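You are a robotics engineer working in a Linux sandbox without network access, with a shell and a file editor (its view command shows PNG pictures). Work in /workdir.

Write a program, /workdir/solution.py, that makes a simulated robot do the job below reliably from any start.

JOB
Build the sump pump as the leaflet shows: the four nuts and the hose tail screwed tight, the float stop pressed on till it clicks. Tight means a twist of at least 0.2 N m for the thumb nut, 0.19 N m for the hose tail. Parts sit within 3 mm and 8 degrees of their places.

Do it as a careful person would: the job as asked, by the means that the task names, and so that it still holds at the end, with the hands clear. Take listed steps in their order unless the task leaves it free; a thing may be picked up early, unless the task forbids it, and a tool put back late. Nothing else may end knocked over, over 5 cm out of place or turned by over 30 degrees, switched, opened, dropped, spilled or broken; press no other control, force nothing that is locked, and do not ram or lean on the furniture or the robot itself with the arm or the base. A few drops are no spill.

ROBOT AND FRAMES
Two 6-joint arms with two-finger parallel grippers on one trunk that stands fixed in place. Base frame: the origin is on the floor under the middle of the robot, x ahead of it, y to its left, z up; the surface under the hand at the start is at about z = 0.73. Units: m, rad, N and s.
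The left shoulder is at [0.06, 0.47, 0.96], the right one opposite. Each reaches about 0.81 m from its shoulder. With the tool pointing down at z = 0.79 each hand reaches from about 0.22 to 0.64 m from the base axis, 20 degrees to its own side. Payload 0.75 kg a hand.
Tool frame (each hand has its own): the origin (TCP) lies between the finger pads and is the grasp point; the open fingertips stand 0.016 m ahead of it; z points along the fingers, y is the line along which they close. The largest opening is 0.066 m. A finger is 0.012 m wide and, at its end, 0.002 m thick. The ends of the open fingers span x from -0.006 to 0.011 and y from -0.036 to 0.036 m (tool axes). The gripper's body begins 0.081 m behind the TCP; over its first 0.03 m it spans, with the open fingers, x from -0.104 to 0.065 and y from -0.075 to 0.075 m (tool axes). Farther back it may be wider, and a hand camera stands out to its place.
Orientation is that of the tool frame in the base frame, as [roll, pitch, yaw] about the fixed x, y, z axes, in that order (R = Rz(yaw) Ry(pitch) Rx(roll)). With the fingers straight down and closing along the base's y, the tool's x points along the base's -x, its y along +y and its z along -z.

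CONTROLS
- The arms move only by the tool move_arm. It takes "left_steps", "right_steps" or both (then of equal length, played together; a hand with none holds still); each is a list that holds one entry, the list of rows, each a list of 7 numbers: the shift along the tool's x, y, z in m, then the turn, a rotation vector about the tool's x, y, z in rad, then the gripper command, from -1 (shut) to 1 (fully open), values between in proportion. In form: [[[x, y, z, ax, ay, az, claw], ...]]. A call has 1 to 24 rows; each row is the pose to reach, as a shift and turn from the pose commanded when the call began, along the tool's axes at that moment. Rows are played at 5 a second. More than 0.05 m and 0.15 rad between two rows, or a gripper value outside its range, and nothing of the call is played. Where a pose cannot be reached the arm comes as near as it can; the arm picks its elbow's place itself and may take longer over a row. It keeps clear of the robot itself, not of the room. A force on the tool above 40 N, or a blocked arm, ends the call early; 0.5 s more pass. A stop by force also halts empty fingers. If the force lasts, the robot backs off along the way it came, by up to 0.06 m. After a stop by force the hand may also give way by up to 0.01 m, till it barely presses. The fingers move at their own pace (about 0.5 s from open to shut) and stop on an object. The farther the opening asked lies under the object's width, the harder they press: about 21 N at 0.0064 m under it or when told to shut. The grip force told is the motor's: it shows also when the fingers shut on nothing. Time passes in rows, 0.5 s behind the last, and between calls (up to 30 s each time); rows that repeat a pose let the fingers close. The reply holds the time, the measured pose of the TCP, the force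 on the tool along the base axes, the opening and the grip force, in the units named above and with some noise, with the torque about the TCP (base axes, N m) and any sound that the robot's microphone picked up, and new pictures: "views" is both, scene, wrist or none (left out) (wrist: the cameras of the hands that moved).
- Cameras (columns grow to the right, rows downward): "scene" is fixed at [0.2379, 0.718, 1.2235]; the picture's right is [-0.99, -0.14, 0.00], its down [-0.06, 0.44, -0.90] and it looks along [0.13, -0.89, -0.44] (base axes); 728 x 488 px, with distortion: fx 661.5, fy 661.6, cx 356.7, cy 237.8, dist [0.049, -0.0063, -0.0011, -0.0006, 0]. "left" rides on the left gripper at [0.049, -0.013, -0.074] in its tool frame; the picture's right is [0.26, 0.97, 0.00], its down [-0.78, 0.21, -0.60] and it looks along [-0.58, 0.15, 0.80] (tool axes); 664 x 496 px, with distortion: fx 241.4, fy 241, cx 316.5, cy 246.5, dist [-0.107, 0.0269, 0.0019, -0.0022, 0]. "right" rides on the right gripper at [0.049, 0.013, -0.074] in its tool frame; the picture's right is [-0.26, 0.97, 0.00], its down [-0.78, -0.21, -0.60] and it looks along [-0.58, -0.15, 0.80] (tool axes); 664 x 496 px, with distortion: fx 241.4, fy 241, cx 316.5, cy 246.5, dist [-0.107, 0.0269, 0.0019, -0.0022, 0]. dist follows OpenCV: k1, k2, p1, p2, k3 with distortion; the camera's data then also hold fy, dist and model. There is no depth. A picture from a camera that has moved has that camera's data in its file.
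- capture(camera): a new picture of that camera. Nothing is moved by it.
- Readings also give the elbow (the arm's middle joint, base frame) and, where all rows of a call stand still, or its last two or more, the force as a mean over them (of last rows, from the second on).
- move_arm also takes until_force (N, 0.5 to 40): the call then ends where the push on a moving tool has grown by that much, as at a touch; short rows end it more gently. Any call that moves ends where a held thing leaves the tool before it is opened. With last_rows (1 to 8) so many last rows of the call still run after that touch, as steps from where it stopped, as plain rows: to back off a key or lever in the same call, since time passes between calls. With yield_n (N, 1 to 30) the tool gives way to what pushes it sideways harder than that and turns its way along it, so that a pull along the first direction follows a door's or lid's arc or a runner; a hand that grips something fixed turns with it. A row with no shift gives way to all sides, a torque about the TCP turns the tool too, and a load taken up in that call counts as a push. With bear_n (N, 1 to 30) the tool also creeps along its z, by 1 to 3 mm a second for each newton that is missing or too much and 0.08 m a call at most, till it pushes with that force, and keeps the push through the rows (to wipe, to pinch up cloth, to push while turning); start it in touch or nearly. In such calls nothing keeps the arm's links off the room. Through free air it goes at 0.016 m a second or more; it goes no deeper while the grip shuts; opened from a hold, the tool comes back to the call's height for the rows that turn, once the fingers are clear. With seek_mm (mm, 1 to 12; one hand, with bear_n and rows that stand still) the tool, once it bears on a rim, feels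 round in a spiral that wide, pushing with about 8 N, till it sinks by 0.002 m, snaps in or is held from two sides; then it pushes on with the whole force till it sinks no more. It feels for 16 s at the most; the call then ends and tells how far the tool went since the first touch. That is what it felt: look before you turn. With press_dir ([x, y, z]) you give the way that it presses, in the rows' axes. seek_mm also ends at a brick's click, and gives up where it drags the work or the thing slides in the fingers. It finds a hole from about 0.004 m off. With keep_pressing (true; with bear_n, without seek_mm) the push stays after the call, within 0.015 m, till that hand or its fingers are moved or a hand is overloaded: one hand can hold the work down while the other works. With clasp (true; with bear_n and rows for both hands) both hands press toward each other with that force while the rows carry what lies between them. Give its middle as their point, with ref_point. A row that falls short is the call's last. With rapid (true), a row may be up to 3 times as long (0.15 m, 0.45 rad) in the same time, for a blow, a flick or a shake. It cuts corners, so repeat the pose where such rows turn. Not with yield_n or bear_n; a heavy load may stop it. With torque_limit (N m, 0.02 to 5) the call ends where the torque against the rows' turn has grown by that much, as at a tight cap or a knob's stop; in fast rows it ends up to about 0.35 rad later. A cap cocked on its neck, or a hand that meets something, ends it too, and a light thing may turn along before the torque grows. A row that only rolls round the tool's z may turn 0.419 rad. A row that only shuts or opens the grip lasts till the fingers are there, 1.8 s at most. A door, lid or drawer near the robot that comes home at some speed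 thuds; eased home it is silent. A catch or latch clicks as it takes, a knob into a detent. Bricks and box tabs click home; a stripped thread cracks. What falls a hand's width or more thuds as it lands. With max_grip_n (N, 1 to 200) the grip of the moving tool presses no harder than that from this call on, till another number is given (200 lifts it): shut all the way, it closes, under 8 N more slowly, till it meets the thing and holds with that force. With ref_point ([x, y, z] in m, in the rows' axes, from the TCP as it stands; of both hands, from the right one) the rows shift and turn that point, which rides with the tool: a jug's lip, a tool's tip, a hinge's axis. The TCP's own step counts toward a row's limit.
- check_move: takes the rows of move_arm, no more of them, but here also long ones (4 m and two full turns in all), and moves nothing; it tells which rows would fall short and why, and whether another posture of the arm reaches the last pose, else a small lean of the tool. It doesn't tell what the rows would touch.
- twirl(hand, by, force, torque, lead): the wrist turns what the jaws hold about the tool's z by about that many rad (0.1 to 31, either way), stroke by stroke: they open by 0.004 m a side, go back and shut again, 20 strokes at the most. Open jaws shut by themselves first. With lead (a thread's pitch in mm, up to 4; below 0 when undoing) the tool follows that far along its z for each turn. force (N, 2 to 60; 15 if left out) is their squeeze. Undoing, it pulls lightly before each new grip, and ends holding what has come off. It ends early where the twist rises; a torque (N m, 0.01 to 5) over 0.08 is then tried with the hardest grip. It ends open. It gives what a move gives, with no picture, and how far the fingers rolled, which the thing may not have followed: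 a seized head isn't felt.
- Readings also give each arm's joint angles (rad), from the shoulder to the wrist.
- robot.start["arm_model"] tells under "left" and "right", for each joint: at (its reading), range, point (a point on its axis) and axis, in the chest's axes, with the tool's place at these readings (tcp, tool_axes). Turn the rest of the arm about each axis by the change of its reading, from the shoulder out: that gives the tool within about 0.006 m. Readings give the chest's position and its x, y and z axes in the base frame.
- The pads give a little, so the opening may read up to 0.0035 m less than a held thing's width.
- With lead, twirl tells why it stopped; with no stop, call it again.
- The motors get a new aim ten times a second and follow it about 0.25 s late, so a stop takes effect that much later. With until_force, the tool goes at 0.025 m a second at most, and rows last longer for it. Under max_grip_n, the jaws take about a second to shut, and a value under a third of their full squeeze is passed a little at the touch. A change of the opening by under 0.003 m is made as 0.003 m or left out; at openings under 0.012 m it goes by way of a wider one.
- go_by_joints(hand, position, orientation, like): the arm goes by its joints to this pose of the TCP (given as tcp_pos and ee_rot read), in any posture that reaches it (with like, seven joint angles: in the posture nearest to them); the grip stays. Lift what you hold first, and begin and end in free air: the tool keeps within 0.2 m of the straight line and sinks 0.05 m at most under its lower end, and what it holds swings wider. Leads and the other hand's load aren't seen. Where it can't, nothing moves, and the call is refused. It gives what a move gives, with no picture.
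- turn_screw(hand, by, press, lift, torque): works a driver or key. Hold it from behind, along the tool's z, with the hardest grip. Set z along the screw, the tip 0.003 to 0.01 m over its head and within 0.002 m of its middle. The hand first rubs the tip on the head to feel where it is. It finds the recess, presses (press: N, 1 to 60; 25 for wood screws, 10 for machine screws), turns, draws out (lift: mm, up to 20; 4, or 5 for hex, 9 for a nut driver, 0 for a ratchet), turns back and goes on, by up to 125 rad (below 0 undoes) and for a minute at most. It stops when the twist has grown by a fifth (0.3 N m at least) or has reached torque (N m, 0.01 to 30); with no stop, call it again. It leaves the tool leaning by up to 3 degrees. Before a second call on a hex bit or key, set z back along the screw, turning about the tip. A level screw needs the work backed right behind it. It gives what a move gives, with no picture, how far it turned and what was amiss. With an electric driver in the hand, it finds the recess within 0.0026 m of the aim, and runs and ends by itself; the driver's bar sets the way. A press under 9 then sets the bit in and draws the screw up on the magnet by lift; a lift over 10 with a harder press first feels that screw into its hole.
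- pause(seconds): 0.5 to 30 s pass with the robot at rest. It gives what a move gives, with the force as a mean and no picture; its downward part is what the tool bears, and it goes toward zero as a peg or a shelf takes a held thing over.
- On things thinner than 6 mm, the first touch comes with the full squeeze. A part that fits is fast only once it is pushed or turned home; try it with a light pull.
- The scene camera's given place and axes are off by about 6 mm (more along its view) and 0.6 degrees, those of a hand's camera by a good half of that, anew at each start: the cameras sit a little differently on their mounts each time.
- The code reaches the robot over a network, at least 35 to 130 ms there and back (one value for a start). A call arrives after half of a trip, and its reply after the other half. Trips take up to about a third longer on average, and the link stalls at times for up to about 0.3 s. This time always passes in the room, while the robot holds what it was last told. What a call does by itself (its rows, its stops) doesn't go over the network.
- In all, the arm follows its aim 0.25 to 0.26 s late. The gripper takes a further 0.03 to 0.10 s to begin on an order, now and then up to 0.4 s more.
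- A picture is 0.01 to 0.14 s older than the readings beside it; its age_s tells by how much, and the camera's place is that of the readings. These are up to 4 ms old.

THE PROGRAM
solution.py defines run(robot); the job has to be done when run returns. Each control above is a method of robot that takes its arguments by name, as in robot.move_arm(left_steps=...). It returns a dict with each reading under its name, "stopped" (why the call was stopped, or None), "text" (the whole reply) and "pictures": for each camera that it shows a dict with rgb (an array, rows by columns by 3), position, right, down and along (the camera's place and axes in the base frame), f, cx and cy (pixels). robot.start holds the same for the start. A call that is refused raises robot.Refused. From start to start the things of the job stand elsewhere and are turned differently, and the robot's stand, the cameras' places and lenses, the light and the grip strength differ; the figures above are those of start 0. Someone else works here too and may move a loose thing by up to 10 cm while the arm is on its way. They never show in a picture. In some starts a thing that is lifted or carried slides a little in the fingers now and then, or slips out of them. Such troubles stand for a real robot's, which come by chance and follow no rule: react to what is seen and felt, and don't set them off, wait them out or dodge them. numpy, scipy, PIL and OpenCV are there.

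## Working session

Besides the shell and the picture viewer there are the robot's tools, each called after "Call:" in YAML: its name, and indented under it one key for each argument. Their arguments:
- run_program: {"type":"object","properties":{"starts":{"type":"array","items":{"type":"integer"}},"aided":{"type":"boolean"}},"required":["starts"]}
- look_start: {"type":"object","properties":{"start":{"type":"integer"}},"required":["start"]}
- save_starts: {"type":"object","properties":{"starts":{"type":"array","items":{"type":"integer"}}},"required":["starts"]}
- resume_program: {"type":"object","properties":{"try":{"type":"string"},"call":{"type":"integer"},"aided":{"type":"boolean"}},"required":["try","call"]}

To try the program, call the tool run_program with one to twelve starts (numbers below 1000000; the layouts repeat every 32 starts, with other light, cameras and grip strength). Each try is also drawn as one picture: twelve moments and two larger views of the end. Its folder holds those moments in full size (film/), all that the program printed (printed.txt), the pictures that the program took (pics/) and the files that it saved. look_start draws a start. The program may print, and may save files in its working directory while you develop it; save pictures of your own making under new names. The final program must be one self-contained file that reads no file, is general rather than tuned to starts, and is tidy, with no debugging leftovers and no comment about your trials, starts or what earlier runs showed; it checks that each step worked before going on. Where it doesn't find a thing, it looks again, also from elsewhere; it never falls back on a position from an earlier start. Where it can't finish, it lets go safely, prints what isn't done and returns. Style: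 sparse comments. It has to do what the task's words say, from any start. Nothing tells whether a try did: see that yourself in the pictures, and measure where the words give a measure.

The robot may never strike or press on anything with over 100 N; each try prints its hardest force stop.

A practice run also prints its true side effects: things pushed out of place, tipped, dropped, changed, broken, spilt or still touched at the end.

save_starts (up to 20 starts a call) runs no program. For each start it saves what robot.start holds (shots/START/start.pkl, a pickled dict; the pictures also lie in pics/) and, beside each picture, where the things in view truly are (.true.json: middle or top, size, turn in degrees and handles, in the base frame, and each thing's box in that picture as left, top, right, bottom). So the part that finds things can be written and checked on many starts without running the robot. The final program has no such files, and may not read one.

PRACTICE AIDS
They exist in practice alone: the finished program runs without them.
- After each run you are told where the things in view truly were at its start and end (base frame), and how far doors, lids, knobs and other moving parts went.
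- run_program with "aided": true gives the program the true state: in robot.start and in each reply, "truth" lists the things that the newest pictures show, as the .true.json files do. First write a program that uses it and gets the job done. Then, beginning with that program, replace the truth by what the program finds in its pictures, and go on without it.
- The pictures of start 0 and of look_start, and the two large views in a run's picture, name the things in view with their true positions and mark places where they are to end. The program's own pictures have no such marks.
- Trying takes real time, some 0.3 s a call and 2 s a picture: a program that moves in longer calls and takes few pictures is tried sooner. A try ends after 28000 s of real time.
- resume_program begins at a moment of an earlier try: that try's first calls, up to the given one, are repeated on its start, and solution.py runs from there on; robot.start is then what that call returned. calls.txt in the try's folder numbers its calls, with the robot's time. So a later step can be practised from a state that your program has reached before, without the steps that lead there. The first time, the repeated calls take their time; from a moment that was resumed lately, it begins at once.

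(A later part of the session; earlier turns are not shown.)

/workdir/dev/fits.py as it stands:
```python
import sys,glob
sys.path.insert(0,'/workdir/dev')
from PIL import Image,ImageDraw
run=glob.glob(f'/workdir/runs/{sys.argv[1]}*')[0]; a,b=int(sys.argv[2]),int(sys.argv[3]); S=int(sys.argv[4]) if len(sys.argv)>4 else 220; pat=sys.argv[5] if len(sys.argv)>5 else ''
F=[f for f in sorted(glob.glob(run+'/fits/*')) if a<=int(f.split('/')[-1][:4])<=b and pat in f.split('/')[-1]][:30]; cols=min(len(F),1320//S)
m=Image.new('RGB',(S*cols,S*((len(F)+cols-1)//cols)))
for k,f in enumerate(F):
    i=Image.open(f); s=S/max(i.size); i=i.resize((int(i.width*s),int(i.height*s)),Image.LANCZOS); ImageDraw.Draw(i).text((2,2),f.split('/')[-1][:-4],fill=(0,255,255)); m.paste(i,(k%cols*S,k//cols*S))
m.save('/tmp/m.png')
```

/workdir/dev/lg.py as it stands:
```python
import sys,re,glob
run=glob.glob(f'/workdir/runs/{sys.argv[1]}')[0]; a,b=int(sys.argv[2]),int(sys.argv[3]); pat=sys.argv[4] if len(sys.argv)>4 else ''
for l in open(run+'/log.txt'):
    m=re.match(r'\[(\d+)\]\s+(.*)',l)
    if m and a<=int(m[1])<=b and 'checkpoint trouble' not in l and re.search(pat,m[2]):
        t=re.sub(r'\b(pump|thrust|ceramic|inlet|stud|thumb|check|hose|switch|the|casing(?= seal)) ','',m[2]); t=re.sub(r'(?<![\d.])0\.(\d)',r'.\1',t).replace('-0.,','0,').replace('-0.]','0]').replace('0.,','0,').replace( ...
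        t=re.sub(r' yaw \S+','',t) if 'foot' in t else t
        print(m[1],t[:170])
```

Call:
run_program:
  starts: [97,98,100,101,108,111,119,120,123,124,127,145]
  aided: true

```text
start 97: the program ran to its end; ended at 1270 s after 747 calls; force stops 0; side effects: none; picture: runs/045_start97/film.png
truly, at the start (base frame, m): pump foot middle [0.402, -0.032, 0.794], turned -90.0 degrees; inlet screen middle [0.524, 0.08, 0.75], turned 148.0 degrees; ceramic shaft middle [0.547, 0.022, 0.779], turned -90.0 degrees; thrust bush middle [0.299, 0.166, 0.746], turned -25.0 degrees; pump casing middle [0.517, 0.257, 0.764], turned 73.0 degrees; impeller middle [0.519, -0.099, 0.764], turned 45.0 degrees; casing seal middle [0.541, -0.188, 0.754], turned -90.0 degrees; pump motor middle [0.512, -0.354, 0.781], turned -132.0 degrees; stud washer middle [0.403, 0.135, 0.751], turned -90.0 degrees; stud washer middle [0.403, 0.187, 0.751], turned -90.0 degrees; stud washer middle [0.348, 0.135, 0.751], turned -90.0 degrees; stud washer middle [0.348, 0.187, 0.751], turned -90.0 degrees; check valve middle [0.304, 0.1, 0.759], turned -1.0 degrees; switch float middle [0.331, -0.422, 0.76], turned -15.0 degrees; thumb nut middle [0.259, -0.141, 0.739], turned -144.0 degrees; thumb nut middle [0.26, -0.013, 0.743], turned 90.0 degrees
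truly, at the end (base frame, m): pump foot middle [0.381, -0.024, 0.794], turned -73.0 degrees; inlet screen middle [0.383, -0.029, 0.762], turned 165.0 degrees; pump casing middle [0.39, -0.053, 0.794], turned -74.0 degrees; pump motor middle [0.383, -0.029, 0.835], turned -74.0 degrees; stud washer middle [0.391, -0.091, 0.755], turned 42.0 degrees; stud washer middle [0.415, 0.029, 0.803], turned 58.0 degrees; stud washer middle [0.444, -0.059, 0.812], turned -45.0 degrees; stud washer middle [0.325, 0.003, 0.803], turned -172.0 degrees; check valve middle [0.304, 0.101, 0.759], turned -1.0 degrees; switch float middle [0.331, -0.422, 0.76], turned -15.0 degrees; thumb nut middle [0.259, -0.141, 0.739], turned -145.0 degrees; thumb nut middle [0.26, -0.013, 0.743], turned 90.0 degrees; thumb nut middle [0.285, -0.199, 0.749], turned 144.0 degrees; thumb nut middle [0.28, -0.344, 0.749], turned 180.0 degrees; hose tail middle [0.383, 0.295, 0.766], turned -32.0 degrees; float stop middle [0.332, -0.211, 0.75], turned -165.0 degrees
abort trouble747

start 98: the program ran to its end; ended at 1718 s after 1074 calls; force stops 0; side effects: sp valve is still touched; picture: runs/045_start98/film.png
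truly, at the start (base frame, m): pump foot middle [0.455, -0.077, 0.794], turned -90.0 degrees; inlet screen middle [0.316, 0.13, 0.748], turned -170.0 degrees; ceramic shaft middle [0.6, -0.021, 0.779], turned -90.0 degrees; thrust bush middle [0.558, -0.257, 0.746], turned -138.0 degrees; pump casing middle [0.56, 0.194, 0.764], turned -90.0 degrees; impeller middle [0.458, -0.317, 0.764], turned -38.0 degrees; casing seal middle [0.595, -0.231, 0.754], turned -90.0 degrees; pump motor middle [0.588, -0.447, 0.781], turned -12.0 degrees; stud washer middle [0.455, 0.09, 0.751], turned -90.0 degrees; stud washer middle [0.455, 0.142, 0.751], turned -90.0 degrees; stud washer middle [0.4, 0.09, 0.751], turned -90.0 degrees; stud washer middle [0.4, 0.142, 0.751], turned -90.0 degrees; check valve middle [0.678, 0.201, 0.737], turned -95.0 degrees; switch float middle [0.475, -0.451, 0.76], turned 76.0 degrees; thumb nut middle [0.589, -0.054, 0.749], turned 83.0 degrees; thumb nut middle [0.314, -0.056, 0.739], turned 118.0 degrees
truly, at the end (base frame, m): pump foot middle [0.43, -0.1, 0.794], turned -102.0 degrees; pump casing middle [0.424, -0.13, 0.794], turned -102.0 degrees; pump motor middle [0.429, -0.105, 0.835], turned -102.0 degrees; stud washer middle [0.484, -0.068, 0.803], turned -4.0 degrees; check valve middle [0.41, -0.19, 0.867], turned 21.0 degrees; switch float middle [0.475, -0.45, 0.76], turned 76.0 degrees; thumb nut middle [0.373, -0.141, 0.811], turned -48.0 degrees; thumb nut middle [0.484, -0.069, 0.811], turned 111.0 degrees; thumb nut middle [0.465, -0.161, 0.811], turned -13.0 degrees; thumb nut middle [0.392, -0.049, 0.811], turned -84.0 degrees; hose tail middle [0.4, 0.236, 0.766], turned 80.0 degrees; float stop middle [0.384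, -0.322, 0.75], turned -32.0 degrees; sump pump board middle [0.485, -0.081, 0.742], turned -90.0 degrees; sump pump leaflet middle [0.769, -0.105, 0.863], turned -90.0 degrees
Stopped: no way was found to move the check valve.
abort trouble1074

start 100: the program ran to its end; ended at 2113 s after 1371 calls; force stops 0; side effects: none; picture: runs/045_start100/film.png
truly, at the start (base frame, m): pump foot middle [0.453, 0.025, 0.794], turned -90.0 degrees; inlet screen middle [0.598, 0.15, 0.75], turned -90.0 degrees; ceramic shaft middle [0.598, 0.08, 0.779], turned -90.0 degrees; thrust bush middle [0.526, 0.171, 0.746], turned 131.0 degrees; pump casing middle [0.565, 0.292, 0.764], turned 108.0 degrees; impeller middle [0.324, 0.067, 0.764], turned 19.0 degrees; casing seal middle [0.593, -0.13, 0.754], turned -90.0 degrees; pump motor middle [0.573, -0.303, 0.781], turned 81.0 degrees; stud washer middle [0.453, 0.192, 0.751], turned -90.0 degrees; stud washer middle [0.453, 0.244, 0.751], turned -90.0 degrees; stud washer middle [0.398, 0.192, 0.751], turned -90.0 degrees; stud washer middle [0.398, 0.244, 0.751], turned -90.0 degrees; check valve middle [0.289, 0.154, 0.737], turned -78.0 degrees; switch float middle [0.284, -0.332, 0.751], turned 87.0 degrees; thumb nut middle [0.324, -0.062, 0.749], turned -24.0 degrees; thumb nut middle [0.507, -0.188, 0.749], turned -52.0 degrees
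truly, at the end (base frame, m): pump foot middle [0.447, 0.023, 0.794], turned -88.0 degrees; inlet screen middle [0.447, 0.018, 0.762], turned -104.0 degrees; pump casing middle [0.448, -0.008, 0.794], turned -88.0 degrees; pump motor middle [0.447, 0.019, 0.835], turned -89.0 degrees; stud washer middle [0.493, 0.067, 0.803], turned 17.0 degrees; switch float middle [0.444, 0.117, 0.78], turned -145.0 degrees; thumb nut middle [0.399, 0.064, 0.811], turned -84.0 degrees; thumb nut middle [0.493, 0.066, 0.811], turned -56.0 degrees; thumb nut middle [0.495, -0.028, 0.811], turned 155.0 degrees; thumb nut middle [0.401, -0.03, 0.811], turned -113.0 degrees; hose tail middle [0.45, -0.071, 0.828], turned 82.0 degrees; float stop middle [0.444, 0.116, 0.845], turned -34.0 degrees
The pump is built.

start 101: the program ran to its end; ended at 2002 s after 1285 calls; force stops 0; side effects: none; picture: runs/045_start101/film.png
truly, at the start (base frame, m): pump foot middle [0.453, -0.175, 0.794], turned -90.0 degrees; inlet screen middle [0.329, -0.089, 0.75], turned 39.0 degrees; ceramic shaft middle [0.598, -0.12, 0.779], turned -90.0 degrees; thrust bush middle [0.601, -0.328, 0.746], turned 19.0 degrees; pump casing middle [0.558, 0.095, 0.764], turned -90.0 degrees; impeller middle [0.617, -0.18, 0.764], turned 38.0 degrees; casing seal middle [0.593, -0.33, 0.754], turned -90.0 degrees; pump motor middle [0.596, -0.506, 0.781], turned -93.0 degrees; stud washer middle [0.453, -0.008, 0.751], turned -90.0 degrees; stud washer middle [0.453, 0.044, 0.751], turned -90.0 degrees; stud washer middle [0.398, -0.008, 0.751], turned -90.0 degrees; stud washer middle [0.398, 0.044, 0.751], turned -90.0 degrees; check valve middle [0.401, 0.181, 0.759],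 turned -103.0 degrees; switch float middle [0.434, -0.615, 0.751], turned -2.0 degrees; thumb nut middle [0.551, -0.212, 0.749], turned -106.0 degrees; thumb nut middle [0.627, -0.266, 0.749], turned -88.0 degrees
truly, at the end (base frame, m): pump foot middle [0.455, -0.175, 0.794], turned -90.0 degrees; inlet screen middle [0.455, -0.18, 0.762], turned 24.0 degrees; pump casing middle [0.455, -0.206, 0.794], turned -90.0 degrees; pump motor middle [0.455, -0.18, 0.835], turned -90.0 degrees; stud washer middle [0.407, -0.227, 0.803], turned -150.0 degrees; stud washer middle [0.407, -0.133, 0.803], turned -14.0 degrees; switch float middle [0.455, -0.082, 0.78], turned -48.0 degrees; thumb nut middle [0.502, -0.133, 0.811], turned -113.0 degrees; thumb nut middle [0.408, -0.133, 0.811], turned -136.0 degrees; thumb nut middle [0.408, -0.227, 0.811], turned 64.0 degrees; hose tail middle [0.455, -0.269, 0.828], turned -123.0 degrees; float stop middle [0.455, -0.082, 0.845], turned -78.0 degrees; sump pump board middle [0.483, -0.18, 0.742], turned -90.0 degrees
The pump is built.

start 108: the program ran to its end; ended at 2313 s after 1511 calls; force stops 0; side effects: none; picture: runs/045_start108/film.png
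truly, at the start (base frame, m): pump foot middle [0.494, 0.006, 0.794], turned -91.0 degrees; inlet screen middle [0.643, 0.127, 0.75], turned -91.0 degrees; ceramic shaft middle [0.641, 0.057, 0.779], turned -91.0 degrees; thrust bush middle [0.637, -0.267, 0.746], turned -176.0 degrees; pump casing middle [0.631, 0.326, 0.764], turned -151.0 degrees; impeller middle [0.629, -0.012, 0.764], turned -3.0 degrees; casing seal middle [0.63, -0.153, 0.754], turned -91.0 degrees; pump motor middle [0.538, -0.316, 0.781], turned 85.0 degrees; stud washer middle [0.499, 0.173, 0.751], turned -91.0 degrees; stud washer middle [0.5, 0.224, 0.751], turned -91.0 degrees; stud washer middle [0.444, 0.174, 0.751], turned -91.0 degrees; stud washer middle [0.445, 0.226, 0.751], turned -91.0 degrees; check valve middle [0.471, 0.377, 0.759], turned 91.0 degrees; switch float middle [0.362, -0.28, 0.76], turned 113.0 degrees; thumb nut middle [0.447, -0.217, 0.749], turned 139.0 degrees; thumb nut middle [0.538, -0.179, 0.749], turned -117.0 degrees
truly, at the end (base frame, m): pump foot middle [0.491, 0.003, 0.794], turned -90.0 degrees; inlet screen middle [0.491, -0.003, 0.762], turned -107.0 degrees; pump casing middle [0.491, -0.028, 0.794], turned -90.0 degrees; pump motor middle [0.491, -0.002, 0.835], turned -90.0 degrees; stud washer middle [0.538, -0.049, 0.803], turned -31.0 degrees; stud washer middle [0.444, 0.045, 0.803], turned -135.0 degrees; stud washer middle [0.444, -0.048, 0.803], turned 45.0 degrees; stud washer middle [0.539, 0.045, 0.803], turned 45.0 degrees; switch float middle [0.493, 0.095, 0.78], turned 68.0 degrees; thumb nut middle [0.445, 0.045, 0.811], turned -61.0 degrees; thumb nut middle [0.444, -0.049, 0.811], turned 32.0 degrees; thumb nut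 middle [0.539, 0.044, 0.811], turned 14.0 degrees; thumb nut middle [0.538, -0.05, 0.811], turned -46.0 degrees; hose tail middle [0.491, -0.091, 0.828], turned 154.0 degrees; float stop middle [0.492, 0.096, 0.845], turned 20.0 degrees
The pump is built.

start 111: the program ran to its end; ended at 2035 s after 1353 calls; force stops 0; side effects: none; picture: runs/045_start111/film.png
truly, at the start (base frame, m): pump foot middle [0.453, -0.075, 0.794], turned -90.0 degrees; inlet screen middle [0.597, 0.05, 0.75], turned -90.0 degrees; ceramic shaft middle [0.597, -0.02, 0.779], turned -90.0 degrees; thrust bush middle [0.623, 0.116, 0.746], turned -13.0 degrees; pump casing middle [0.485, 0.294, 0.764], turned 116.0 degrees; impeller middle [0.306, -0.3, 0.759], turned -155.0 degrees; casing seal middle [0.593, -0.23, 0.754], turned -90.0 degrees; pump motor middle [0.66, -0.386, 0.779], turned 76.0 degrees; stud washer middle [0.452, 0.092, 0.751], turned -90.0 degrees; stud washer middle [0.452, 0.144, 0.751], turned -90.0 degrees; stud washer middle [0.397, 0.091, 0.751], turned -90.0 degrees; stud washer middle [0.397, 0.143, 0.751], turned -90.0 degrees; check valve middle [0.35, 0.139, 0.759], turned -180.0 degrees; switch float middle [0.348, -0.388, 0.76], turned 114.0 degrees; thumb nut middle [0.365, -0.451, 0.749], turned -6.0 degrees; thumb nut middle [0.329, -0.222, 0.749], turned -98.0 degrees
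truly, at the end (base frame, m): pump foot middle [0.425, -0.1, 0.794], turned -91.0 degrees; inlet screen middle [0.425, -0.105, 0.762], turned -120.0 degrees; pump casing middle [0.425, -0.13, 0.794], turned -91.0 degrees; pump motor middle [0.424, -0.104, 0.835], turned -91.0 degrees; stud washer middle [0.377, -0.15, 0.803], turned -136.0 degrees; stud washer middle [0.471, -0.152, 0.803], turned -91.0 degrees; thumb nut middle [0.472, -0.058, 0.811], turned -126.0 degrees; thumb nut middle [0.471, -0.152, 0.811], turned 102.0 degrees; thumb nut middle [0.377, -0.151, 0.811], turned 154.0 degrees; hose tail middle [0.424, -0.193, 0.828], turned -150.0 degrees
The pump is built.

start 119: the program ran to its end; ended at 2230 s after 1501 calls; force stops 0; side effects: none; picture: runs/045_start119/film.png
truly, at the start (base frame, m): pump foot middle [0.46, -0.102, 0.794], turned 10.0 degrees; inlet screen middle [0.627, 0.102, 0.75], turned -17.0 degrees; ceramic shaft middle [0.648, 0.03, 0.779], turned -90.0 degrees; thrust bush middle [0.381, 0.105, 0.746], turned -31.0 degrees; pump casing middle [0.645, 0.303, 0.764], turned 129.0 degrees; impeller middle [0.659, -0.057, 0.764], turned 99.0 degrees; casing seal middle [0.643, -0.18, 0.754], turned -90.0 degrees; pump motor middle [0.63, -0.317, 0.781], turned 0.0 degrees; stud washer middle [0.503, 0.142, 0.751], turned -90.0 degrees; stud washer middle [0.503, 0.194, 0.751], turned -90.0 degrees; stud washer middle [0.448, 0.142, 0.751], turned -90.0 degrees; stud washer middle [0.448, 0.194, 0.751], turned -90.0 degrees; check valve middle [0.54, 0.132, 0.759], turned 47.0 degrees; switch float middle [0.355, -0.232, 0.753], turned -15.0 degrees; thumb nut middle [0.436, -0.444, 0.743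], turned -178.0 degrees; thumb nut middle [0.418, -0.354, 0.749], turned -179.0 degrees
truly, at the end (base frame, m): pump foot middle [0.45, -0.115, 0.793], turned 5.0 degrees; inlet screen middle [0.456, -0.116, 0.761], turned -42.0 degrees; pump casing middle [0.479, -0.112, 0.793], turned 5.0 degrees; pump motor middle [0.454, -0.115, 0.833], turned 5.0 degrees; stud washer middle [0.497, -0.065, 0.802], turned 140.0 degrees; stud washer middle [0.404, -0.073, 0.801], turned -158.0 degrees; stud washer middle [0.412, -0.167, 0.801], turned -55.0 degrees; stud washer middle [0.505, -0.157, 0.803], turned -11.0 degrees; check valve middle [0.541, -0.107, 0.809], turned -94.0 degrees; switch float middle [0.358, -0.124, 0.777], turned 113.0 degrees; thumb nut middle [0.506, -0.158, 0.811], turned 76.0 degrees; thumb nut middle [0.404, -0.072, 0.809], turned -91.0 degrees; thumb nut middle [0.412, -0.166, 0.809], turned -74.0 degrees; thumb nut middle [0.497, -0.064, 0.811], turned 33.0 degrees; hose tail middle [0.541, -0.107, 0.828], turned -108.0 degrees; float stop middle [0.356, -0.124, 0.842], turned -172.0 degrees
The pump is built.

start 120: the program ran to its end; ended at 1015 s after 655 calls; force stops 0; side effects: none; picture: runs/045_start120/film.png
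truly, at the start (base frame, m): pump foot middle [0.491, 0.035, 0.794], turned -91.0 degrees; inlet screen middle [0.637, 0.159, 0.75], turned -91.0 degrees; ceramic shaft middle [0.637, 0.089, 0.779], turned -91.0 degrees; thrust bush middle [0.353, -0.166, 0.738], turned -91.0 degrees; pump casing middle [0.65, 0.376, 0.764], turned -61.0 degrees; impeller middle [0.631, -0.031, 0.764], turned -91.0 degrees; casing seal middle [0.63, -0.121, 0.754], turned -91.0 degrees; pump motor middle [0.657, -0.29, 0.781], turned 50.0 degrees; stud washer middle [0.493, 0.202, 0.751], turned -91.0 degrees; stud washer middle [0.493, 0.254, 0.751], turned -91.0 degrees; stud washer middle [0.438, 0.203, 0.751], turned -91.0 degrees; stud washer middle [0.438, 0.255, 0.751], turned -91.0 degrees; check valve middle [0.372, 0.244, 0.759], turned -53.0 degrees; switch float middle [0.49, -0.18, 0.76], turned -90.0 degrees; thumb nut middle [0.487, -0.241, 0.749], turned -158.0 degrees; thumb nut middle [0.378, -0.088, 0.749], turned 12.0 degrees
truly, at the end (base frame, m): pump foot middle [0.477, 0.022, 0.794], turned -90.0 degrees; inlet screen middle [0.477, 0.018, 0.762], turned -121.0 degrees; pump casing middle [0.477, -0.007, 0.794], turned -91.0 degrees; pump motor middle [0.477, 0.018, 0.835], turned -90.0 degrees; stud washer middle [0.493, 0.254, 0.751], turned -91.0 degrees; stud washer middle [0.438, 0.203, 0.751], turned -91.0 degrees; stud washer middle [0.438, 0.255, 0.751], turned -91.0 degrees; check valve middle [0.372, 0.244, 0.759], turned -53.0 degrees; switch float middle [0.49, -0.18, 0.76], turned -90.0 degrees; thumb nut middle [0.487, -0.241, 0.749], turned -158.0 degrees; thumb nut middle [0.378, -0.088, 0.749], turned 12.0 degrees; thumb nut middle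 [0.445, -0.306, 0.749], turned -4.0 degrees; thumb nut middle [0.5, -0.128, 0.749], turned 64.0 degrees; hose tail middle [0.381, 0.372, 0.766], turned -4.0 degrees; float stop middle [0.384, 0.054, 0.75], turned -75.0 degrees
Stopped: the stud washer fell off.
Not done: stud washer, stud washer, stud washer, stud washer, thumb nut, thumb nut, thumb nut, thumb nut, check valve, hose tail, switch float, float stop

start 123: the program ran to its end; ended at 1391 s after 774 calls; force stops 0; side effects: none; picture: runs/045_start123/film.png
truly, at the start (base frame, m): pump foot middle [0.386, 0.036, 0.793], turned -175.0 degrees; inlet screen middle [0.597, 0.106, 0.75], turned -90.0 degrees; ceramic shaft middle [0.597, 0.036, 0.779], turned -90.0 degrees; thrust bush middle [0.507, -0.124, 0.746], turned -112.0 degrees; pump casing middle [0.497, 0.37, 0.764], turned -92.0 degrees; impeller middle [0.431, -0.087, 0.764], turned -180.0 degrees; casing seal middle [0.592, -0.174, 0.754], turned -90.0 degrees; pump motor middle [0.495, -0.432, 0.78], turned 41.0 degrees; stud washer middle [0.452, 0.149, 0.751], turned -90.0 degrees; stud washer middle [0.452, 0.201, 0.751], turned -90.0 degrees; stud washer middle [0.397, 0.149, 0.751], turned -90.0 degrees; stud washer middle [0.397, 0.201, 0.751], turned -90.0 degrees; check valve middle [0.349, 0.158, 0.759], turned 0.0 degrees; switch float middle [0.521, -0.177, 0.76], turned -21.0 degrees; thumb nut middle [0.651, -0.32, 0.739], turned -9.0 degrees; thumb nut middle [0.307, -0.204, 0.743], turned 94.0 degrees
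truly, at the end (base frame, m): pump foot middle [0.386, 0.035, 0.793], turned -175.0 degrees; inlet screen middle [0.382, 0.034, 0.761], turned -115.0 degrees; ceramic shaft middle [0.38, 0.034, 0.793], turned -8.0 degrees; thrust bush middle [0.381, 0.035, 0.775], turned -60.0 degrees; pump casing middle [0.357, 0.032, 0.792], turned -175.0 degrees; impeller middle [0.407, -0.081, 0.764], turned 135.0 degrees; casing seal middle [0.592, -0.174, 0.754], turned -90.0 degrees; pump motor middle [0.495, -0.433, 0.78], turned 41.0 degrees; stud washer middle [0.452, 0.148, 0.751], turned -90.0 degrees; stud washer middle [0.452, 0.2, 0.751], turned -90.0 degrees; stud washer middle [0.397, 0.148, 0.751], turned -90.0 degrees; stud washer middle [0.397, 0.2, 0.751], turned -90.0 degrees; check valve middle [0.349, 0.158, 0.759], turned 0.0 degrees; switch float middle [0.521, -0.178, 0.76], turned -21.0 degrees; thumb nut middle [0.652, -0.32, 0.739], turned -10.0 degrees; thumb nut middle [0.307, -0.204, 0.743], turned 94.0 degrees
Stopped: the ceramic shaft is not where it was.
Not done: ceramic shaft, impeller, casing seal, pump motor, stud washer, stud washer, stud washer, stud washer, thumb nut, thumb nut, thumb nut, thumb nut, check valve, hose tail, switch float, float stop

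start 124: the program ran to its end; ended at 1791 s after 1182 calls; force stops 0; side effects: none; picture: runs/045_start124/film.png
truly, at the start (base frame, m): pump foot middle [0.384, -0.145, 0.794], turned 123.0 degrees; inlet screen middle [0.583, -0.018, 0.75], turned -88.0 degrees; ceramic shaft middle [0.585, -0.088, 0.779], turned -88.0 degrees; thrust bush middle [0.397, -0.352, 0.746], turned 163.0 degrees; pump casing middle [0.539, 0.125, 0.764], turned -88.0 degrees; impeller middle [0.584, -0.208, 0.764], turned -88.0 degrees; casing seal middle [0.587, -0.298, 0.754], turned -88.0 degrees; pump motor middle [0.561, -0.434, 0.781], turned -88.0 degrees; stud washer middle [0.437, 0.019, 0.751], turned -88.0 degrees; stud washer middle [0.435, 0.071, 0.751], turned -88.0 degrees; stud washer middle [0.382, 0.017, 0.751], turned -88.0 degrees; stud washer middle [0.38, 0.069, 0.751], turned -88.0 degrees; check valve middle [0.446, 0.211, 0.759], turned -163.0 degrees; switch float middle [0.321, -0.33, 0.76], turned -73.0 degrees; thumb nut middle [0.444, -0.355, 0.749], turned 55.0 degrees; thumb nut middle [0.335, -0.396, 0.749], turned 8.0 degrees
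truly, at the end (base frame, m): pump foot middle [0.385, -0.145, 0.794], turned 122.0 degrees; inlet screen middle [0.382, -0.141, 0.762], turned 153.0 degrees; pump casing middle [0.369, -0.12, 0.794], turned 122.0 degrees; pump motor middle [0.383, -0.141, 0.835], turned 122.0 degrees; stud washer middle [0.447, -0.157, 0.803], turned -11.0 degrees; stud washer middle [0.397, -0.076, 0.803], turned -102.0 degrees; stud washer middle [0.367, -0.205, 0.803], turned -103.0 degrees; switch float middle [0.433, -0.225, 0.78], turned -102.0 degrees; thumb nut middle [0.317, -0.126, 0.811], turned 155.0 degrees; thumb nut middle [0.367, -0.206, 0.811], turned 74.0 degrees; thumb nut middle [0.397, -0.076, 0.811], turned 101.0 degrees; thumb nut middle [0.447, -0.156, 0.811], turned 53.0 degrees; hose tail middle [0.336, -0.067, 0.828], turned 180.0 degrees; float stop middle [0.433, -0.224, 0.845], turned 167.0 degrees; sump pump board middle [0.473, -0.152, 0.742], turned -88.0 degrees
The pump is built.

start 127: the program ran to its end; ended at 2326 s after 1583 calls; force stops 0; side effects: none; picture: runs/045_start127/film.png
truly, at the start (base frame, m): pump foot middle [0.493, -0.087, 0.794], turned -89.0 degrees; inlet screen middle [0.362, 0.017, 0.75], turned 108.0 degrees; ceramic shaft middle [0.637, -0.029, 0.779], turned -89.0 degrees; thrust bush middle [0.594, 0.135, 0.746], turned 73.0 degrees; pump casing middle [0.649, 0.261, 0.764], turned 110.0 degrees; impeller middle [0.442, -0.253, 0.764], turned -125.0 degrees; casing seal middle [0.636, -0.239, 0.754], turned -89.0 degrees; pump motor middle [0.603, -0.358, 0.781], turned -9.0 degrees; stud washer middle [0.49, 0.08, 0.751], turned -89.0 degrees; stud washer middle [0.489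, 0.132, 0.751], turned -89.0 degrees; stud washer middle [0.435, 0.079, 0.751], turned -89.0 degrees; stud washer middle [0.434, 0.131, 0.751], turned -89.0 degrees; check valve middle [0.373, 0.251, 0.759], turned 114.0 degrees; switch float middle [0.376, -0.111, 0.76], turned -64.0 degrees; thumb nut middle [0.658, -0.122, 0.749], turned -155.0 degrees; thumb nut middle [0.596, -0.122, 0.749], turned 85.0 degrees
truly, at the end (base frame, m): pump foot middle [0.491, -0.086, 0.794], turned -90.0 degrees; inlet screen middle [0.491, -0.091, 0.762], turned 93.0 degrees; pump casing middle [0.491, -0.117, 0.794], turned -90.0 degrees; pump motor middle [0.491, -0.091, 0.835], turned -90.0 degrees; stud washer middle [0.443, -0.045, 0.803], turned -90.0 degrees; stud washer middle [0.444, -0.138, 0.803], turned -12.0 degrees; stud washer middle [0.537, -0.044, 0.803], turned 165.0 degrees; check valve middle [0.493, -0.18, 0.809], turned 53.0 degrees; switch float middle [0.377, -0.11, 0.76], turned -64.0 degrees; thumb nut middle [0.444, -0.139, 0.811], turned 128.0 degrees; thumb nut middle [0.537, -0.044, 0.811], turned -24.0 degrees; thumb nut middle [0.443, -0.045, 0.811], turned 29.0 degrees; thumb nut middle [0.538, -0.138, 0.811], turned -73.0 degrees; hose tail middle [0.556, 0.08, 0.766], turned 158.0 degrees; float stop middle [0.475, -0.436, 0.75], turned -132.0 degrees; sump pump board middle [0.523, -0.09, 0.742], turned -89.0 degrees
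abort 15valve

start 145: the program ran to its end; ended at 878 s after 561 calls; force stops 0; side effects: sp washer2 is still touched; picture: runs/045_start145/film.png
truly, at the start (base frame, m): pump foot middle [0.412, -0.113, 0.794], turned 80.0 degrees; inlet screen middle [0.623, 0.015, 0.75], turned 105.0 degrees; ceramic shaft middle [0.648, -0.07, 0.779], turned -90.0 degrees; thrust bush middle [0.681, -0.1, 0.746], turned 148.0 degrees; pump casing middle [0.608, 0.145, 0.764], turned -90.0 degrees; impeller middle [0.643, -0.19, 0.764], turned -90.0 degrees; casing seal middle [0.643, -0.28, 0.754], turned -90.0 degrees; pump motor middle [0.662, -0.477, 0.781], turned 105.0 degrees; stud washer middle [0.503, 0.042, 0.751], turned -90.0 degrees; stud washer middle [0.503, 0.094, 0.751], turned -90.0 degrees; stud washer middle [0.448, 0.042, 0.751], turned -90.0 degrees; stud washer middle [0.448, 0.094, 0.751], turned -90.0 degrees; check valve middle [0.544, 0.258, 0.759], turned -63.0 degrees; switch float middle [0.377, -0.483, 0.76], turned -25.0 degrees; thumb nut middle [0.525, -0.401, 0.749], turned 112.0 degrees; thumb nut middle [0.466, -0.288, 0.749], turned 44.0 degrees
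truly, at the end (base frame, m): pump foot middle [0.412, -0.113, 0.794], turned 80.0 degrees; inlet screen middle [0.413, -0.109, 0.762], turned 93.0 degrees; pump casing middle [0.418, -0.084, 0.794], turned 80.0 degrees; pump motor middle [0.414, -0.107, 0.835], turned 80.0 degrees; stud washer middle [0.359, -0.145, 0.803], turned -41.0 degrees; stud washer middle [0.466, -0.066, 0.835], turned -42.0 degrees; stud washer middle [0.451, -0.163, 0.803], turned 64.0 degrees; stud washer middle [0.376, -0.053, 0.803], turned -26.0 degrees; check valve middle [0.544, 0.258, 0.759], turned -63.0 degrees; switch float middle [0.377, -0.483, 0.76], turned -25.0 degrees; thumb nut middle [0.466, -0.288, 0.749], turned 44.0 degrees; thumb nut middle [0.557, -0.205, 0.749], turned -131.0 degrees; thumb nut middle [0.516, -0.52, 0.749], turned -94.0 degrees; hose tail middle [0.541, 0.166, 0.766], turned 64.0 degrees; float stop middle [0.361, -0.375, 0.738], turned 58.0 degrees; sump pump board middle [0.533, -0.13, 0.742], turned -90.0 degrees
Stopped: no way was found to move the stud washer.
abort trouble561
```

```bash
cd /workdir; python3 dev/sum.py 045 | sed -E 's/[0-9]+(nut|tail)@[0-9]+:5(\.[0-9]+)?\/[0-9]+\/-?0\.[0-9] //g; s/the //g; s/(pump|thrust|ceramic|inlet|stud|thumb|check|hose|switch) //g; s/no way was found to move/noway/g; s/is not where it was/gone/g; s/arm: stopped in row [0-9]+ \([a-z ]+\): //g'
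```

```text
045_start97 last 09washer@496 t692 real1395 cpu70 | 02bush@197:w,w 03casing@257:T199(casing gone) 05seal@335:!328,T328(right held thing l) 07washer@419:w 08washer@465:T443(washer does not go in) | T511(washer is not seen in fingers),NOPLAN,T531(noway washer),!562,T562(right held thing l),T619(fingers missed washer),!647,T647(left arm was blocke),!696,T696(right held thing l),T747(fingers missed washer),ABORT
045_start98 last 14nut@975 t1538 real3236 cpu97 | 01screen@160:T136(screen has to be aimed anew) 08washer@419:w 09washer@449:w 10washer@480:w | R,w,w,T1050(valve does not go in),w,w,T1073(valve does not go in),NOPLAN,T1074(noway valve),NOPLAN,T1074(noway valve),NOPLAN,T1074(noway valve),NOPLAN,T1074(noway valve),NOPLAN,T1074(noway valve),NOPLAN,T1074(noway valve),NOPLAN,T1074(noway valve),ABORT
045_start100 last 18stop@1369 t2106 real4285 cpu136 | 07washer@420:R,w 13nut@911:R,5/34/-0.6 15valve@1157:R,T1061(fingers missed valve),T1096(fingers missed valve),w,w 17float@1329:R 18stop@1369:h1364(snap) | 
045_start101 last 18stop@1284 t1997 real4186 cpu164 | 02bush@215:T137(something is in way of fingers at bush),R 03casing@259:w 04impeller@304:w 08washer@458:w,w,T435(washer does not go in),w 13nut@884:T762(something is in way of fingers at nut),5/40/-0.6 15valve@1047:R 18stop@1284:h1279(snap) | 
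045_start108 last 18stop@1508 t2305 real4596 cpu199 | 03casing@240:R 07washer@436:R,T413(washer has to be aimed anew),w,w 13nut@1029:!886,T886(left held thing le),5.50/43/0.1 15valve@1200:R 16tail@1392:T1284(was not seen well),T1290(was not seen well),R,5/21/-0.4 17float@1465:R,w 18stop@1508:w,h1503(snap) | 
045_start111 last 18stop@1352 t2030 real4256 cpu116 | 00shaft@114:w 03casing@260:R 04impeller@333:w,w,T297(impeller does not go in),chk 10washer@606:w,w,w,T531(washer does not go in),w,w,w,T552(washer does not go in),R,w 15valve@1175:w,w,w,T1126(valve does not go in),T1129(valve has to be aimed anew),R 16tail@1269:T1196(tail has to be aimed anew),5/20/-1.0 18stop@1352:h1347(snap) | 
045_start119 last 18stop@1500 t2225 real4747 cpu121 | 02bush@198:w 03casing@268:R 06motor@387:w 07washer@422:w 09washer@493:w 10washer@560:R,w 15valve@1285:R,T1178(valve gone),w,T1238(valve does not go in),R,w 16tail@1410:R,w,5/21/-0.5 18stop@1500:h1495(snap) | 
045_start120 last 06motor@392 t574 real1091 cpu45 | 02bush@195:w 04impeller@287:w 06motor@392:R | R,w,w,T458(washer does not go in),w,w,T475(washer does not go in),R,w,w,T496(washer does not go in),w,w,T517(washer does not go in),w,w,w,T536(washer does not go in),R,w,w,w,T558(washer does not go in),w,w,w,T579(washer does not go in),w,chk,chk,T654(washer fell off)
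045_start123 last 03casing@214 t330 real680 cpu53 |  | w,w,T244(impeller does not go in),chk,chk,T263(shaft fell off),R,T291(fingers missed shaft),T376(fingers missed shaft),R,T472(left arm cannot reach a pose),T539(shaft gone),T613(shaft gone),T690(shaft gone)
045_start124 last 18stop@1181 t1787 real3906 cpu102 | 04impeller@258:w,w 08washer@395:w 18stop@1181:h1176(snap) | 
045_start127 last 15valve@1583 t2325 real5442 cpu112 | 00shaft@110:w 02bush@225:R 03casing@291:R 04impeller@338:w,w 07washer@450:w,w,T430(washer does not go in) 08washer@483:w 09washer@520:w,w,w 10washer@606:T539(washer has to be aimed anew),R,T546(washer has to be aimed anew),R,w,w,T563(washer does not go in),w,w,T582(washer does not go in),w,w 12nut@872:!741,T741(right held thing l),w,5/43/-0.8 13nut@1375:R,0/204/0.2 14nut@1520:h1389(thud; stoppe),T1389(right held thing l),5.00/43/-0.2 15valve@1583:R,w | ABORT
045_start145 last 09washer@510 t805 real1534 cpu73 | 00shaft@91:w 01screen@156:NOPLAN,R 02bush@232:w,w,T195(bush does not go in),w,w 03casing@297:R 07washer@442:w 09washer@510:w | w,w,T540(washer does not go in),w,w,T560(washer does not go in),NOPLAN,T561(noway washer),NOPLAN,T561(noway washer),NOPLAN,T561(noway washer),NOPLAN,T561(noway washer),NOPLAN,T561(noway washer),NOPLAN,T561(noway washer),NOPLAN,T561(noway washer),ABORT
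```

```bash
cd /workdir; python3 dev/seat.py washer 045_start120 045_start145 045_start111 045_start127 | cut -c1-330
```

```text
045_start120 S.0,.0,16 |1.3,-.1,16 |-.9,.3,10 |-.3,.3,10 |-.1,.1,7.0 |-.4,-.4,3.5 |.0,-.1,1.9 L.1,.4,2.2 C0,.2,.8/.6,-1.3,0 
  438 r g49 l50 S-1.2,-.8,18 |.1,-1.5,13 |.4,-.7,12 |1.1,-2.6,12 W.6,.2,12 |1.6,-1.7,12 W1.1,.4,12 |2.7,-1.6,12 |4.4,-1.3,11 L4.4,-1.3,11 T( washer does not go in) 
  459 r g49 l49 S-.1,1.0,14 |.1,1.3,12 |1.9,-1.7,12 W-1.4,-.7,12 |-.5,-3.1,12 W-.9,-.2,12 |.8,-3.2,12 L.8,-3.1,12 T( washer does not go in) S-.6,-.7,12 |1.3,.3,10 |1.1,1.0,10 W.7,.5,10 |1.6,1.8,10 |1.4,2.0,10 W1.2,.7,9.9 |1.5,1.2,10 L1.5,1.3,10 T( washer does not go in) 
  497 r g46 l46 S.9,-.4,18 |.5,.7,14 |.2,.6,12 |1.7,-1.0,12 |2.1,-1.8,12 W-.1,.5,12 |1.0,-1.0,12 |1.2,-1.4,12 W.2,-.2,12 |1.5,-2.4,12 |1.9,-2.8,12 L1.9,-2.7,12 T( washer does not go in) 
  518 r g44 l44 S.4,-1.1,18 |.4,-1.5,19 W-2.3,.9,15 |-1.0,-1.6,12 |0,-3.5,12 W-1.0,.3,12 |.4,-2.0,12 |1.0,-2.8,12 W-.6,.5,12 |.7,-1.1,12 L.7,-1.1,12 T( washer does not go in) S-1.0,.2,13 |-.1,.9,11 |.7,1.1,9.6 |.5,.7,9.5 W-1.4,.6,9.5 |2.4,1.8,12 W-2.6,.9,9.6 |.4,2.5,9.5 |1.4,3.6,9.3 W-1.5,1.6,9.3 |1.4,1.8,9.1 |1.9,2.5,9.4 L1.9,2
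  559 r g42 l42 S-.1,.6,17 |1.3,.0,16 |2.8,.1,14 W-.3,-1.3,12 |2.3,-1.4,11 |3.7,-.9,10 W.2,-.5,12 |1.2,-.7,11 |1.1,-.5,11 W-.2,-.5,11 |2.4,-.7,12 L2.4,-.7,12 T( washer does not go in) 
  580 r g39 l39 S.4,-.1,17 |1.0,-.7,15 |1.6,-.4,12 |2.3,-.4,11 |3.1,-.4,9.8 W.5,1.6,11 |2.6,.6,11 |3.5,.1,9.9 L3.5,0,9.8 C?-1.1,-.6,-.6/.2,-.2,.0 C?.5,-.9,.7/0,.0,0 T(e stud washer fell off)
045_start145 
  425 l g23 l23 S.2,.3,17 |-.3,-1.5,15 |-.2,-1.3,11 |-.1,-1.3,11 W.3,1.4,7.5 |.5,1.3,.7 L.5,1.1,.5 C.1,.2,-.3/.1,.0,0 
  454 r g36 l36 S.5,-.7,16 |1.3,.6,13 |-.1,-.4,9.9 |.5,0,7.3 |.4,0,4.3 |.6,.2,4.6 L.6,.2,4.7 C.0,-.4,.2/.0,.2,0 
  488 l g36 l36 S-.2,1.0,14 |.7,1.7,13 |1.7,-.1,12 W.1,0,8.9 |1.2,.1,8.1 |.7,.2,6.3 |.5,-.4,5.7 L.5,-.4,5.7 C-.6,-.3,.0/.3,-1.7,0 
  521 l g34 l34 S-.5,.1,17 |.2,.0,13 |.8,.8,12 |1.5,1.1,12 W-.5,.0,12 |.6,.8,12 |1.7,2.0,12 W.1,.4,12 |1.6,1.1,13 L1.7,1.2,13 T( washer does not go in) 
  541 l g34 l34 S-1.0,-.5,16 |.3,.8,14 |1.4,1.3,12 |2.6,.6,10 W-.7,-1.7,12 |1.2,-1.0,12 W-.6,-1.1,12 |.1,1.1,12 L.1,1.1,12 T( washer does not go in) T(o move the stud washer) T(o move the stud washer) T(o move the stud washer) T(o move the stud washer) T(o move the stud washer) T(o move the stud washer) T(o move the stud washer)
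045_start111 
  421 r g23 l23 S-.3,.6,18 |.9,-.4,15 |1.0,-.9,12 |1.1,-.9,9.3 |1.5,-1.3,7.6 |.7,-.9,5.4 |.7,-.9,5.2 L.6,-.9,5.3 C-.1,.1,-.6/.4,-.4,0 
  454 l g12 l12 S0,-.2,15 |.7,.3,14 |.9,.7,11 |1.1,.3,5.4 |1.2,.2,4.2 |1.2,.2,4.1 L1.1,.3,4.1 C-.3,.4,.4/-.6,-1.2,.0 
  484 l g35 l35 S1.2,-.4,16 |1.2,.6,11 |.4,-.1,9.8 |.2,-.1,7.1 |-.6,-.8,6.2 |.2,.6,3.9 L.2,.6,4.0 C-.2,.4,.1/.1,-.1,.0 
  512 l g48 l48 S-.7,.1,16 |-.3,.9,12 |.3,.1,13 |.8,-.1,13 W-.5,.2,12 |1.4,-2.5,14 W-1.4,-.2,12 |.1,-1.5,13 W-.2,-.7,12 |.8,-.6,12 |1.9,-1.0,13 L1.9,-.9,13 T( washer does not go in) 
  532 l g50 l49 S-.7,-.9,17 |.1,-.9,15 |0,-.3,12 |.3,-.2,12 W-.3,.7,12 |1.4,-1.9,14 W-.3,1.2,12 |1.5,-.8,12 |2.3,-1.2,13 W.3,2.3,12 |2.0,.7,12 |2.3,.1,12 L2.3,.2,12 T( washer does not go in) S.1,.1,13 |.4,-.3,10 |.6,-.4,10 W1.8,.4,9.3 |2.4,-.1,9.2 |2.6,.4,4.9 |2.7,.4,2.3 |2.7,.6,.8 L2.7,.8,.9 C.4,.3,.6/-1.7,-1.0,0 
  586 r g12 l12 S1.0,-.1,17 |.1,-.6,15 |.2,-1.0,11 |1.2,-1.0,8.3 |1.2,-.8,5.9 |1.4,-.5,5.1 |1.3,-.4,5.0 L1.2,-.2,5.0 C-.8,-.6,1.2/.5,-1.3,0
045_start127 
  414 r g24 l24 S.6,-.1,17 |-.1,.1,14 |.1,-.3,12 |.8,-.6,12 W.0,1.1,12 |1.1,-1.1,12 W-.7,2.3,13 |1.4,.3,13 L1.3,.3,13 T( washer does not go in) 
  431 r g24 l24 S-.2,-.6,20 |.5,-1.6,18 |.2,-1.1,14 |-.4,.5,8.3 |.4,.0,6.8 |.1,.3,3.2 |.4,0,3.2 L.4,0,3.2 C.3,.0,.3/-.2,-.7,.0 
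  462 l g24 l24 S-1.0,-.5,15 |.7,-1.5,13 |1.2,-.7,11 |1.4,-.3,11 W-.2,.2,8.3 |.8,.1,6.2 |.9,.3,5.8 |.9,.6,5.6 L.9,.6,5.7 C-.5,-.4,.0/.1,-.9,.0 
  495 l g36 l36 S-1.1,-.3,15 |3.0,-.4,18 W-2.9,.1,13 |1.1,.1,12 |1.3,.1,10 W1.3,-.1,10 |1.1,0,11 W-.9,-.3,7.5 |.1,-.1,5.9 |-.2,-.1,4.1 L-.2,.2,4.1 C-.4,-.1,.2/.0,-1.2,0 
  532 l g44 l44 T(r has to be aimed anew) T(r has to be aimed anew) S-.8,0,13 |-.6,-.2,11 |-.1,-.1,11 W-.6,-.9,11 |.5,.4,11 |.8,1.2,11 W-.5,.7,11 |.8,2.4,11 L.9,2.3,11 T( washer does not go in) 
  564 l g45 l45 S.8,.4,18 |-1.1,-1.5,14 |-1.0,-1.7,13 |.1,-1.5,13 W-.1,-2.5,12 |.9,-.7,13 W.3,-.1,12 |.9,.7,12 |2.7,-.5,12 L2.8,-.5,12 T( washer does not go in) 
  583 l g42 l42 S-.4,-.9,15 |0,.0,12 |.8,0,11 |1.9,.2,11 W.2,.1,11 |1.1,.3,12 W.9,2.1,11 |2.1,.9,10 |2.3,.6,8.8 L2.3,.6,8.8 C-.4,-.4,.2/.5,-.9,.0
```

```bash
cd /workdir; python3 dev/lg.py 045_start120 438 476 'see|TROUBLE|start|left'; python3 dev/fits.py 045_start120 438 520 330 washer
```

```text
438 see washer .56 39 col .97 [.1,-.3,1.] [-1.7,1.1,0] e 2.1,.7,-.8 tilt 2.6/6
438 see washer .48 38 col .97 [-3.1,-.1,.6] [6.1,2.8,-3.4] e -.7,-.8,-1.1 tilt 7.3/6
441 see washer .60 40 col .97 [-.1,-.3,-.4] [-1.,.5,-.1] e -2.2,3.8,-1.5 tilt 1.7/4
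441 see washer .61 41 col .95 [-1.4,-.2,0] [-2.,.8,1.] e -2.2,2.6,-1.2 tilt 2.8/4
441 see foot .59 554 col .46 [-1.1,-.7,.2] [.1,.3,0] e -2.6,-.1,.2 tilt .4/0
444 see washer .60 40 col .95 [0,-.1,0.] [-.8,.2,0] e -1.9,3.7,-1.8 tilt 1.3/3
444 see foot .59 506 col .41 [.4,0,-.3] [0,-.2,0.] e -2.7,-.4,-.1 tilt .2/0
449 start [-1.2,-.8,17.8] [-.1,.1,.1]
458 see washer .63 40 col .94 [0,0,.1] [-.3,-1.,0] e -1.7,3.6,-1.3 tilt 2.0/2
458 left .44 [4.4,-1.3,10.8] [-.8,-1.4,-.2]
458 TROUBLE washer does not go in
461 see washer .62 40 col .94 [0,-.1,-.1] [-.1,.1,0] e -2.3,3.3,-.9 tilt .7/2
461 see foot .56 550 col .43 [-.3,.2,.1] [.1,.3,-.1] e -2.5,-.1,.2 tilt .3/0
464 see washer .60 40 col .94 [0,0,0.] [-.1,-.2,0.] e -1.6,3.6,-1.6 tilt .7/1
464 see foot .55 527 col .43 [.2,-.1,-.3] [0,0,.1] e -2.6,-.3,-.1 tilt .3/0
468 start [-.1,1.,14.3] [.1,.1,-.1]
475 see washer .63 41 col .95 [0,.1,.1] [.2,-.6,0] e -1.8,4.1,-1.0 tilt 1.2/1
475 left 1.78 [.8,-3.1,12.2] [-.2,-.9,-.3]
475 TROUBLE washer does not go in
```

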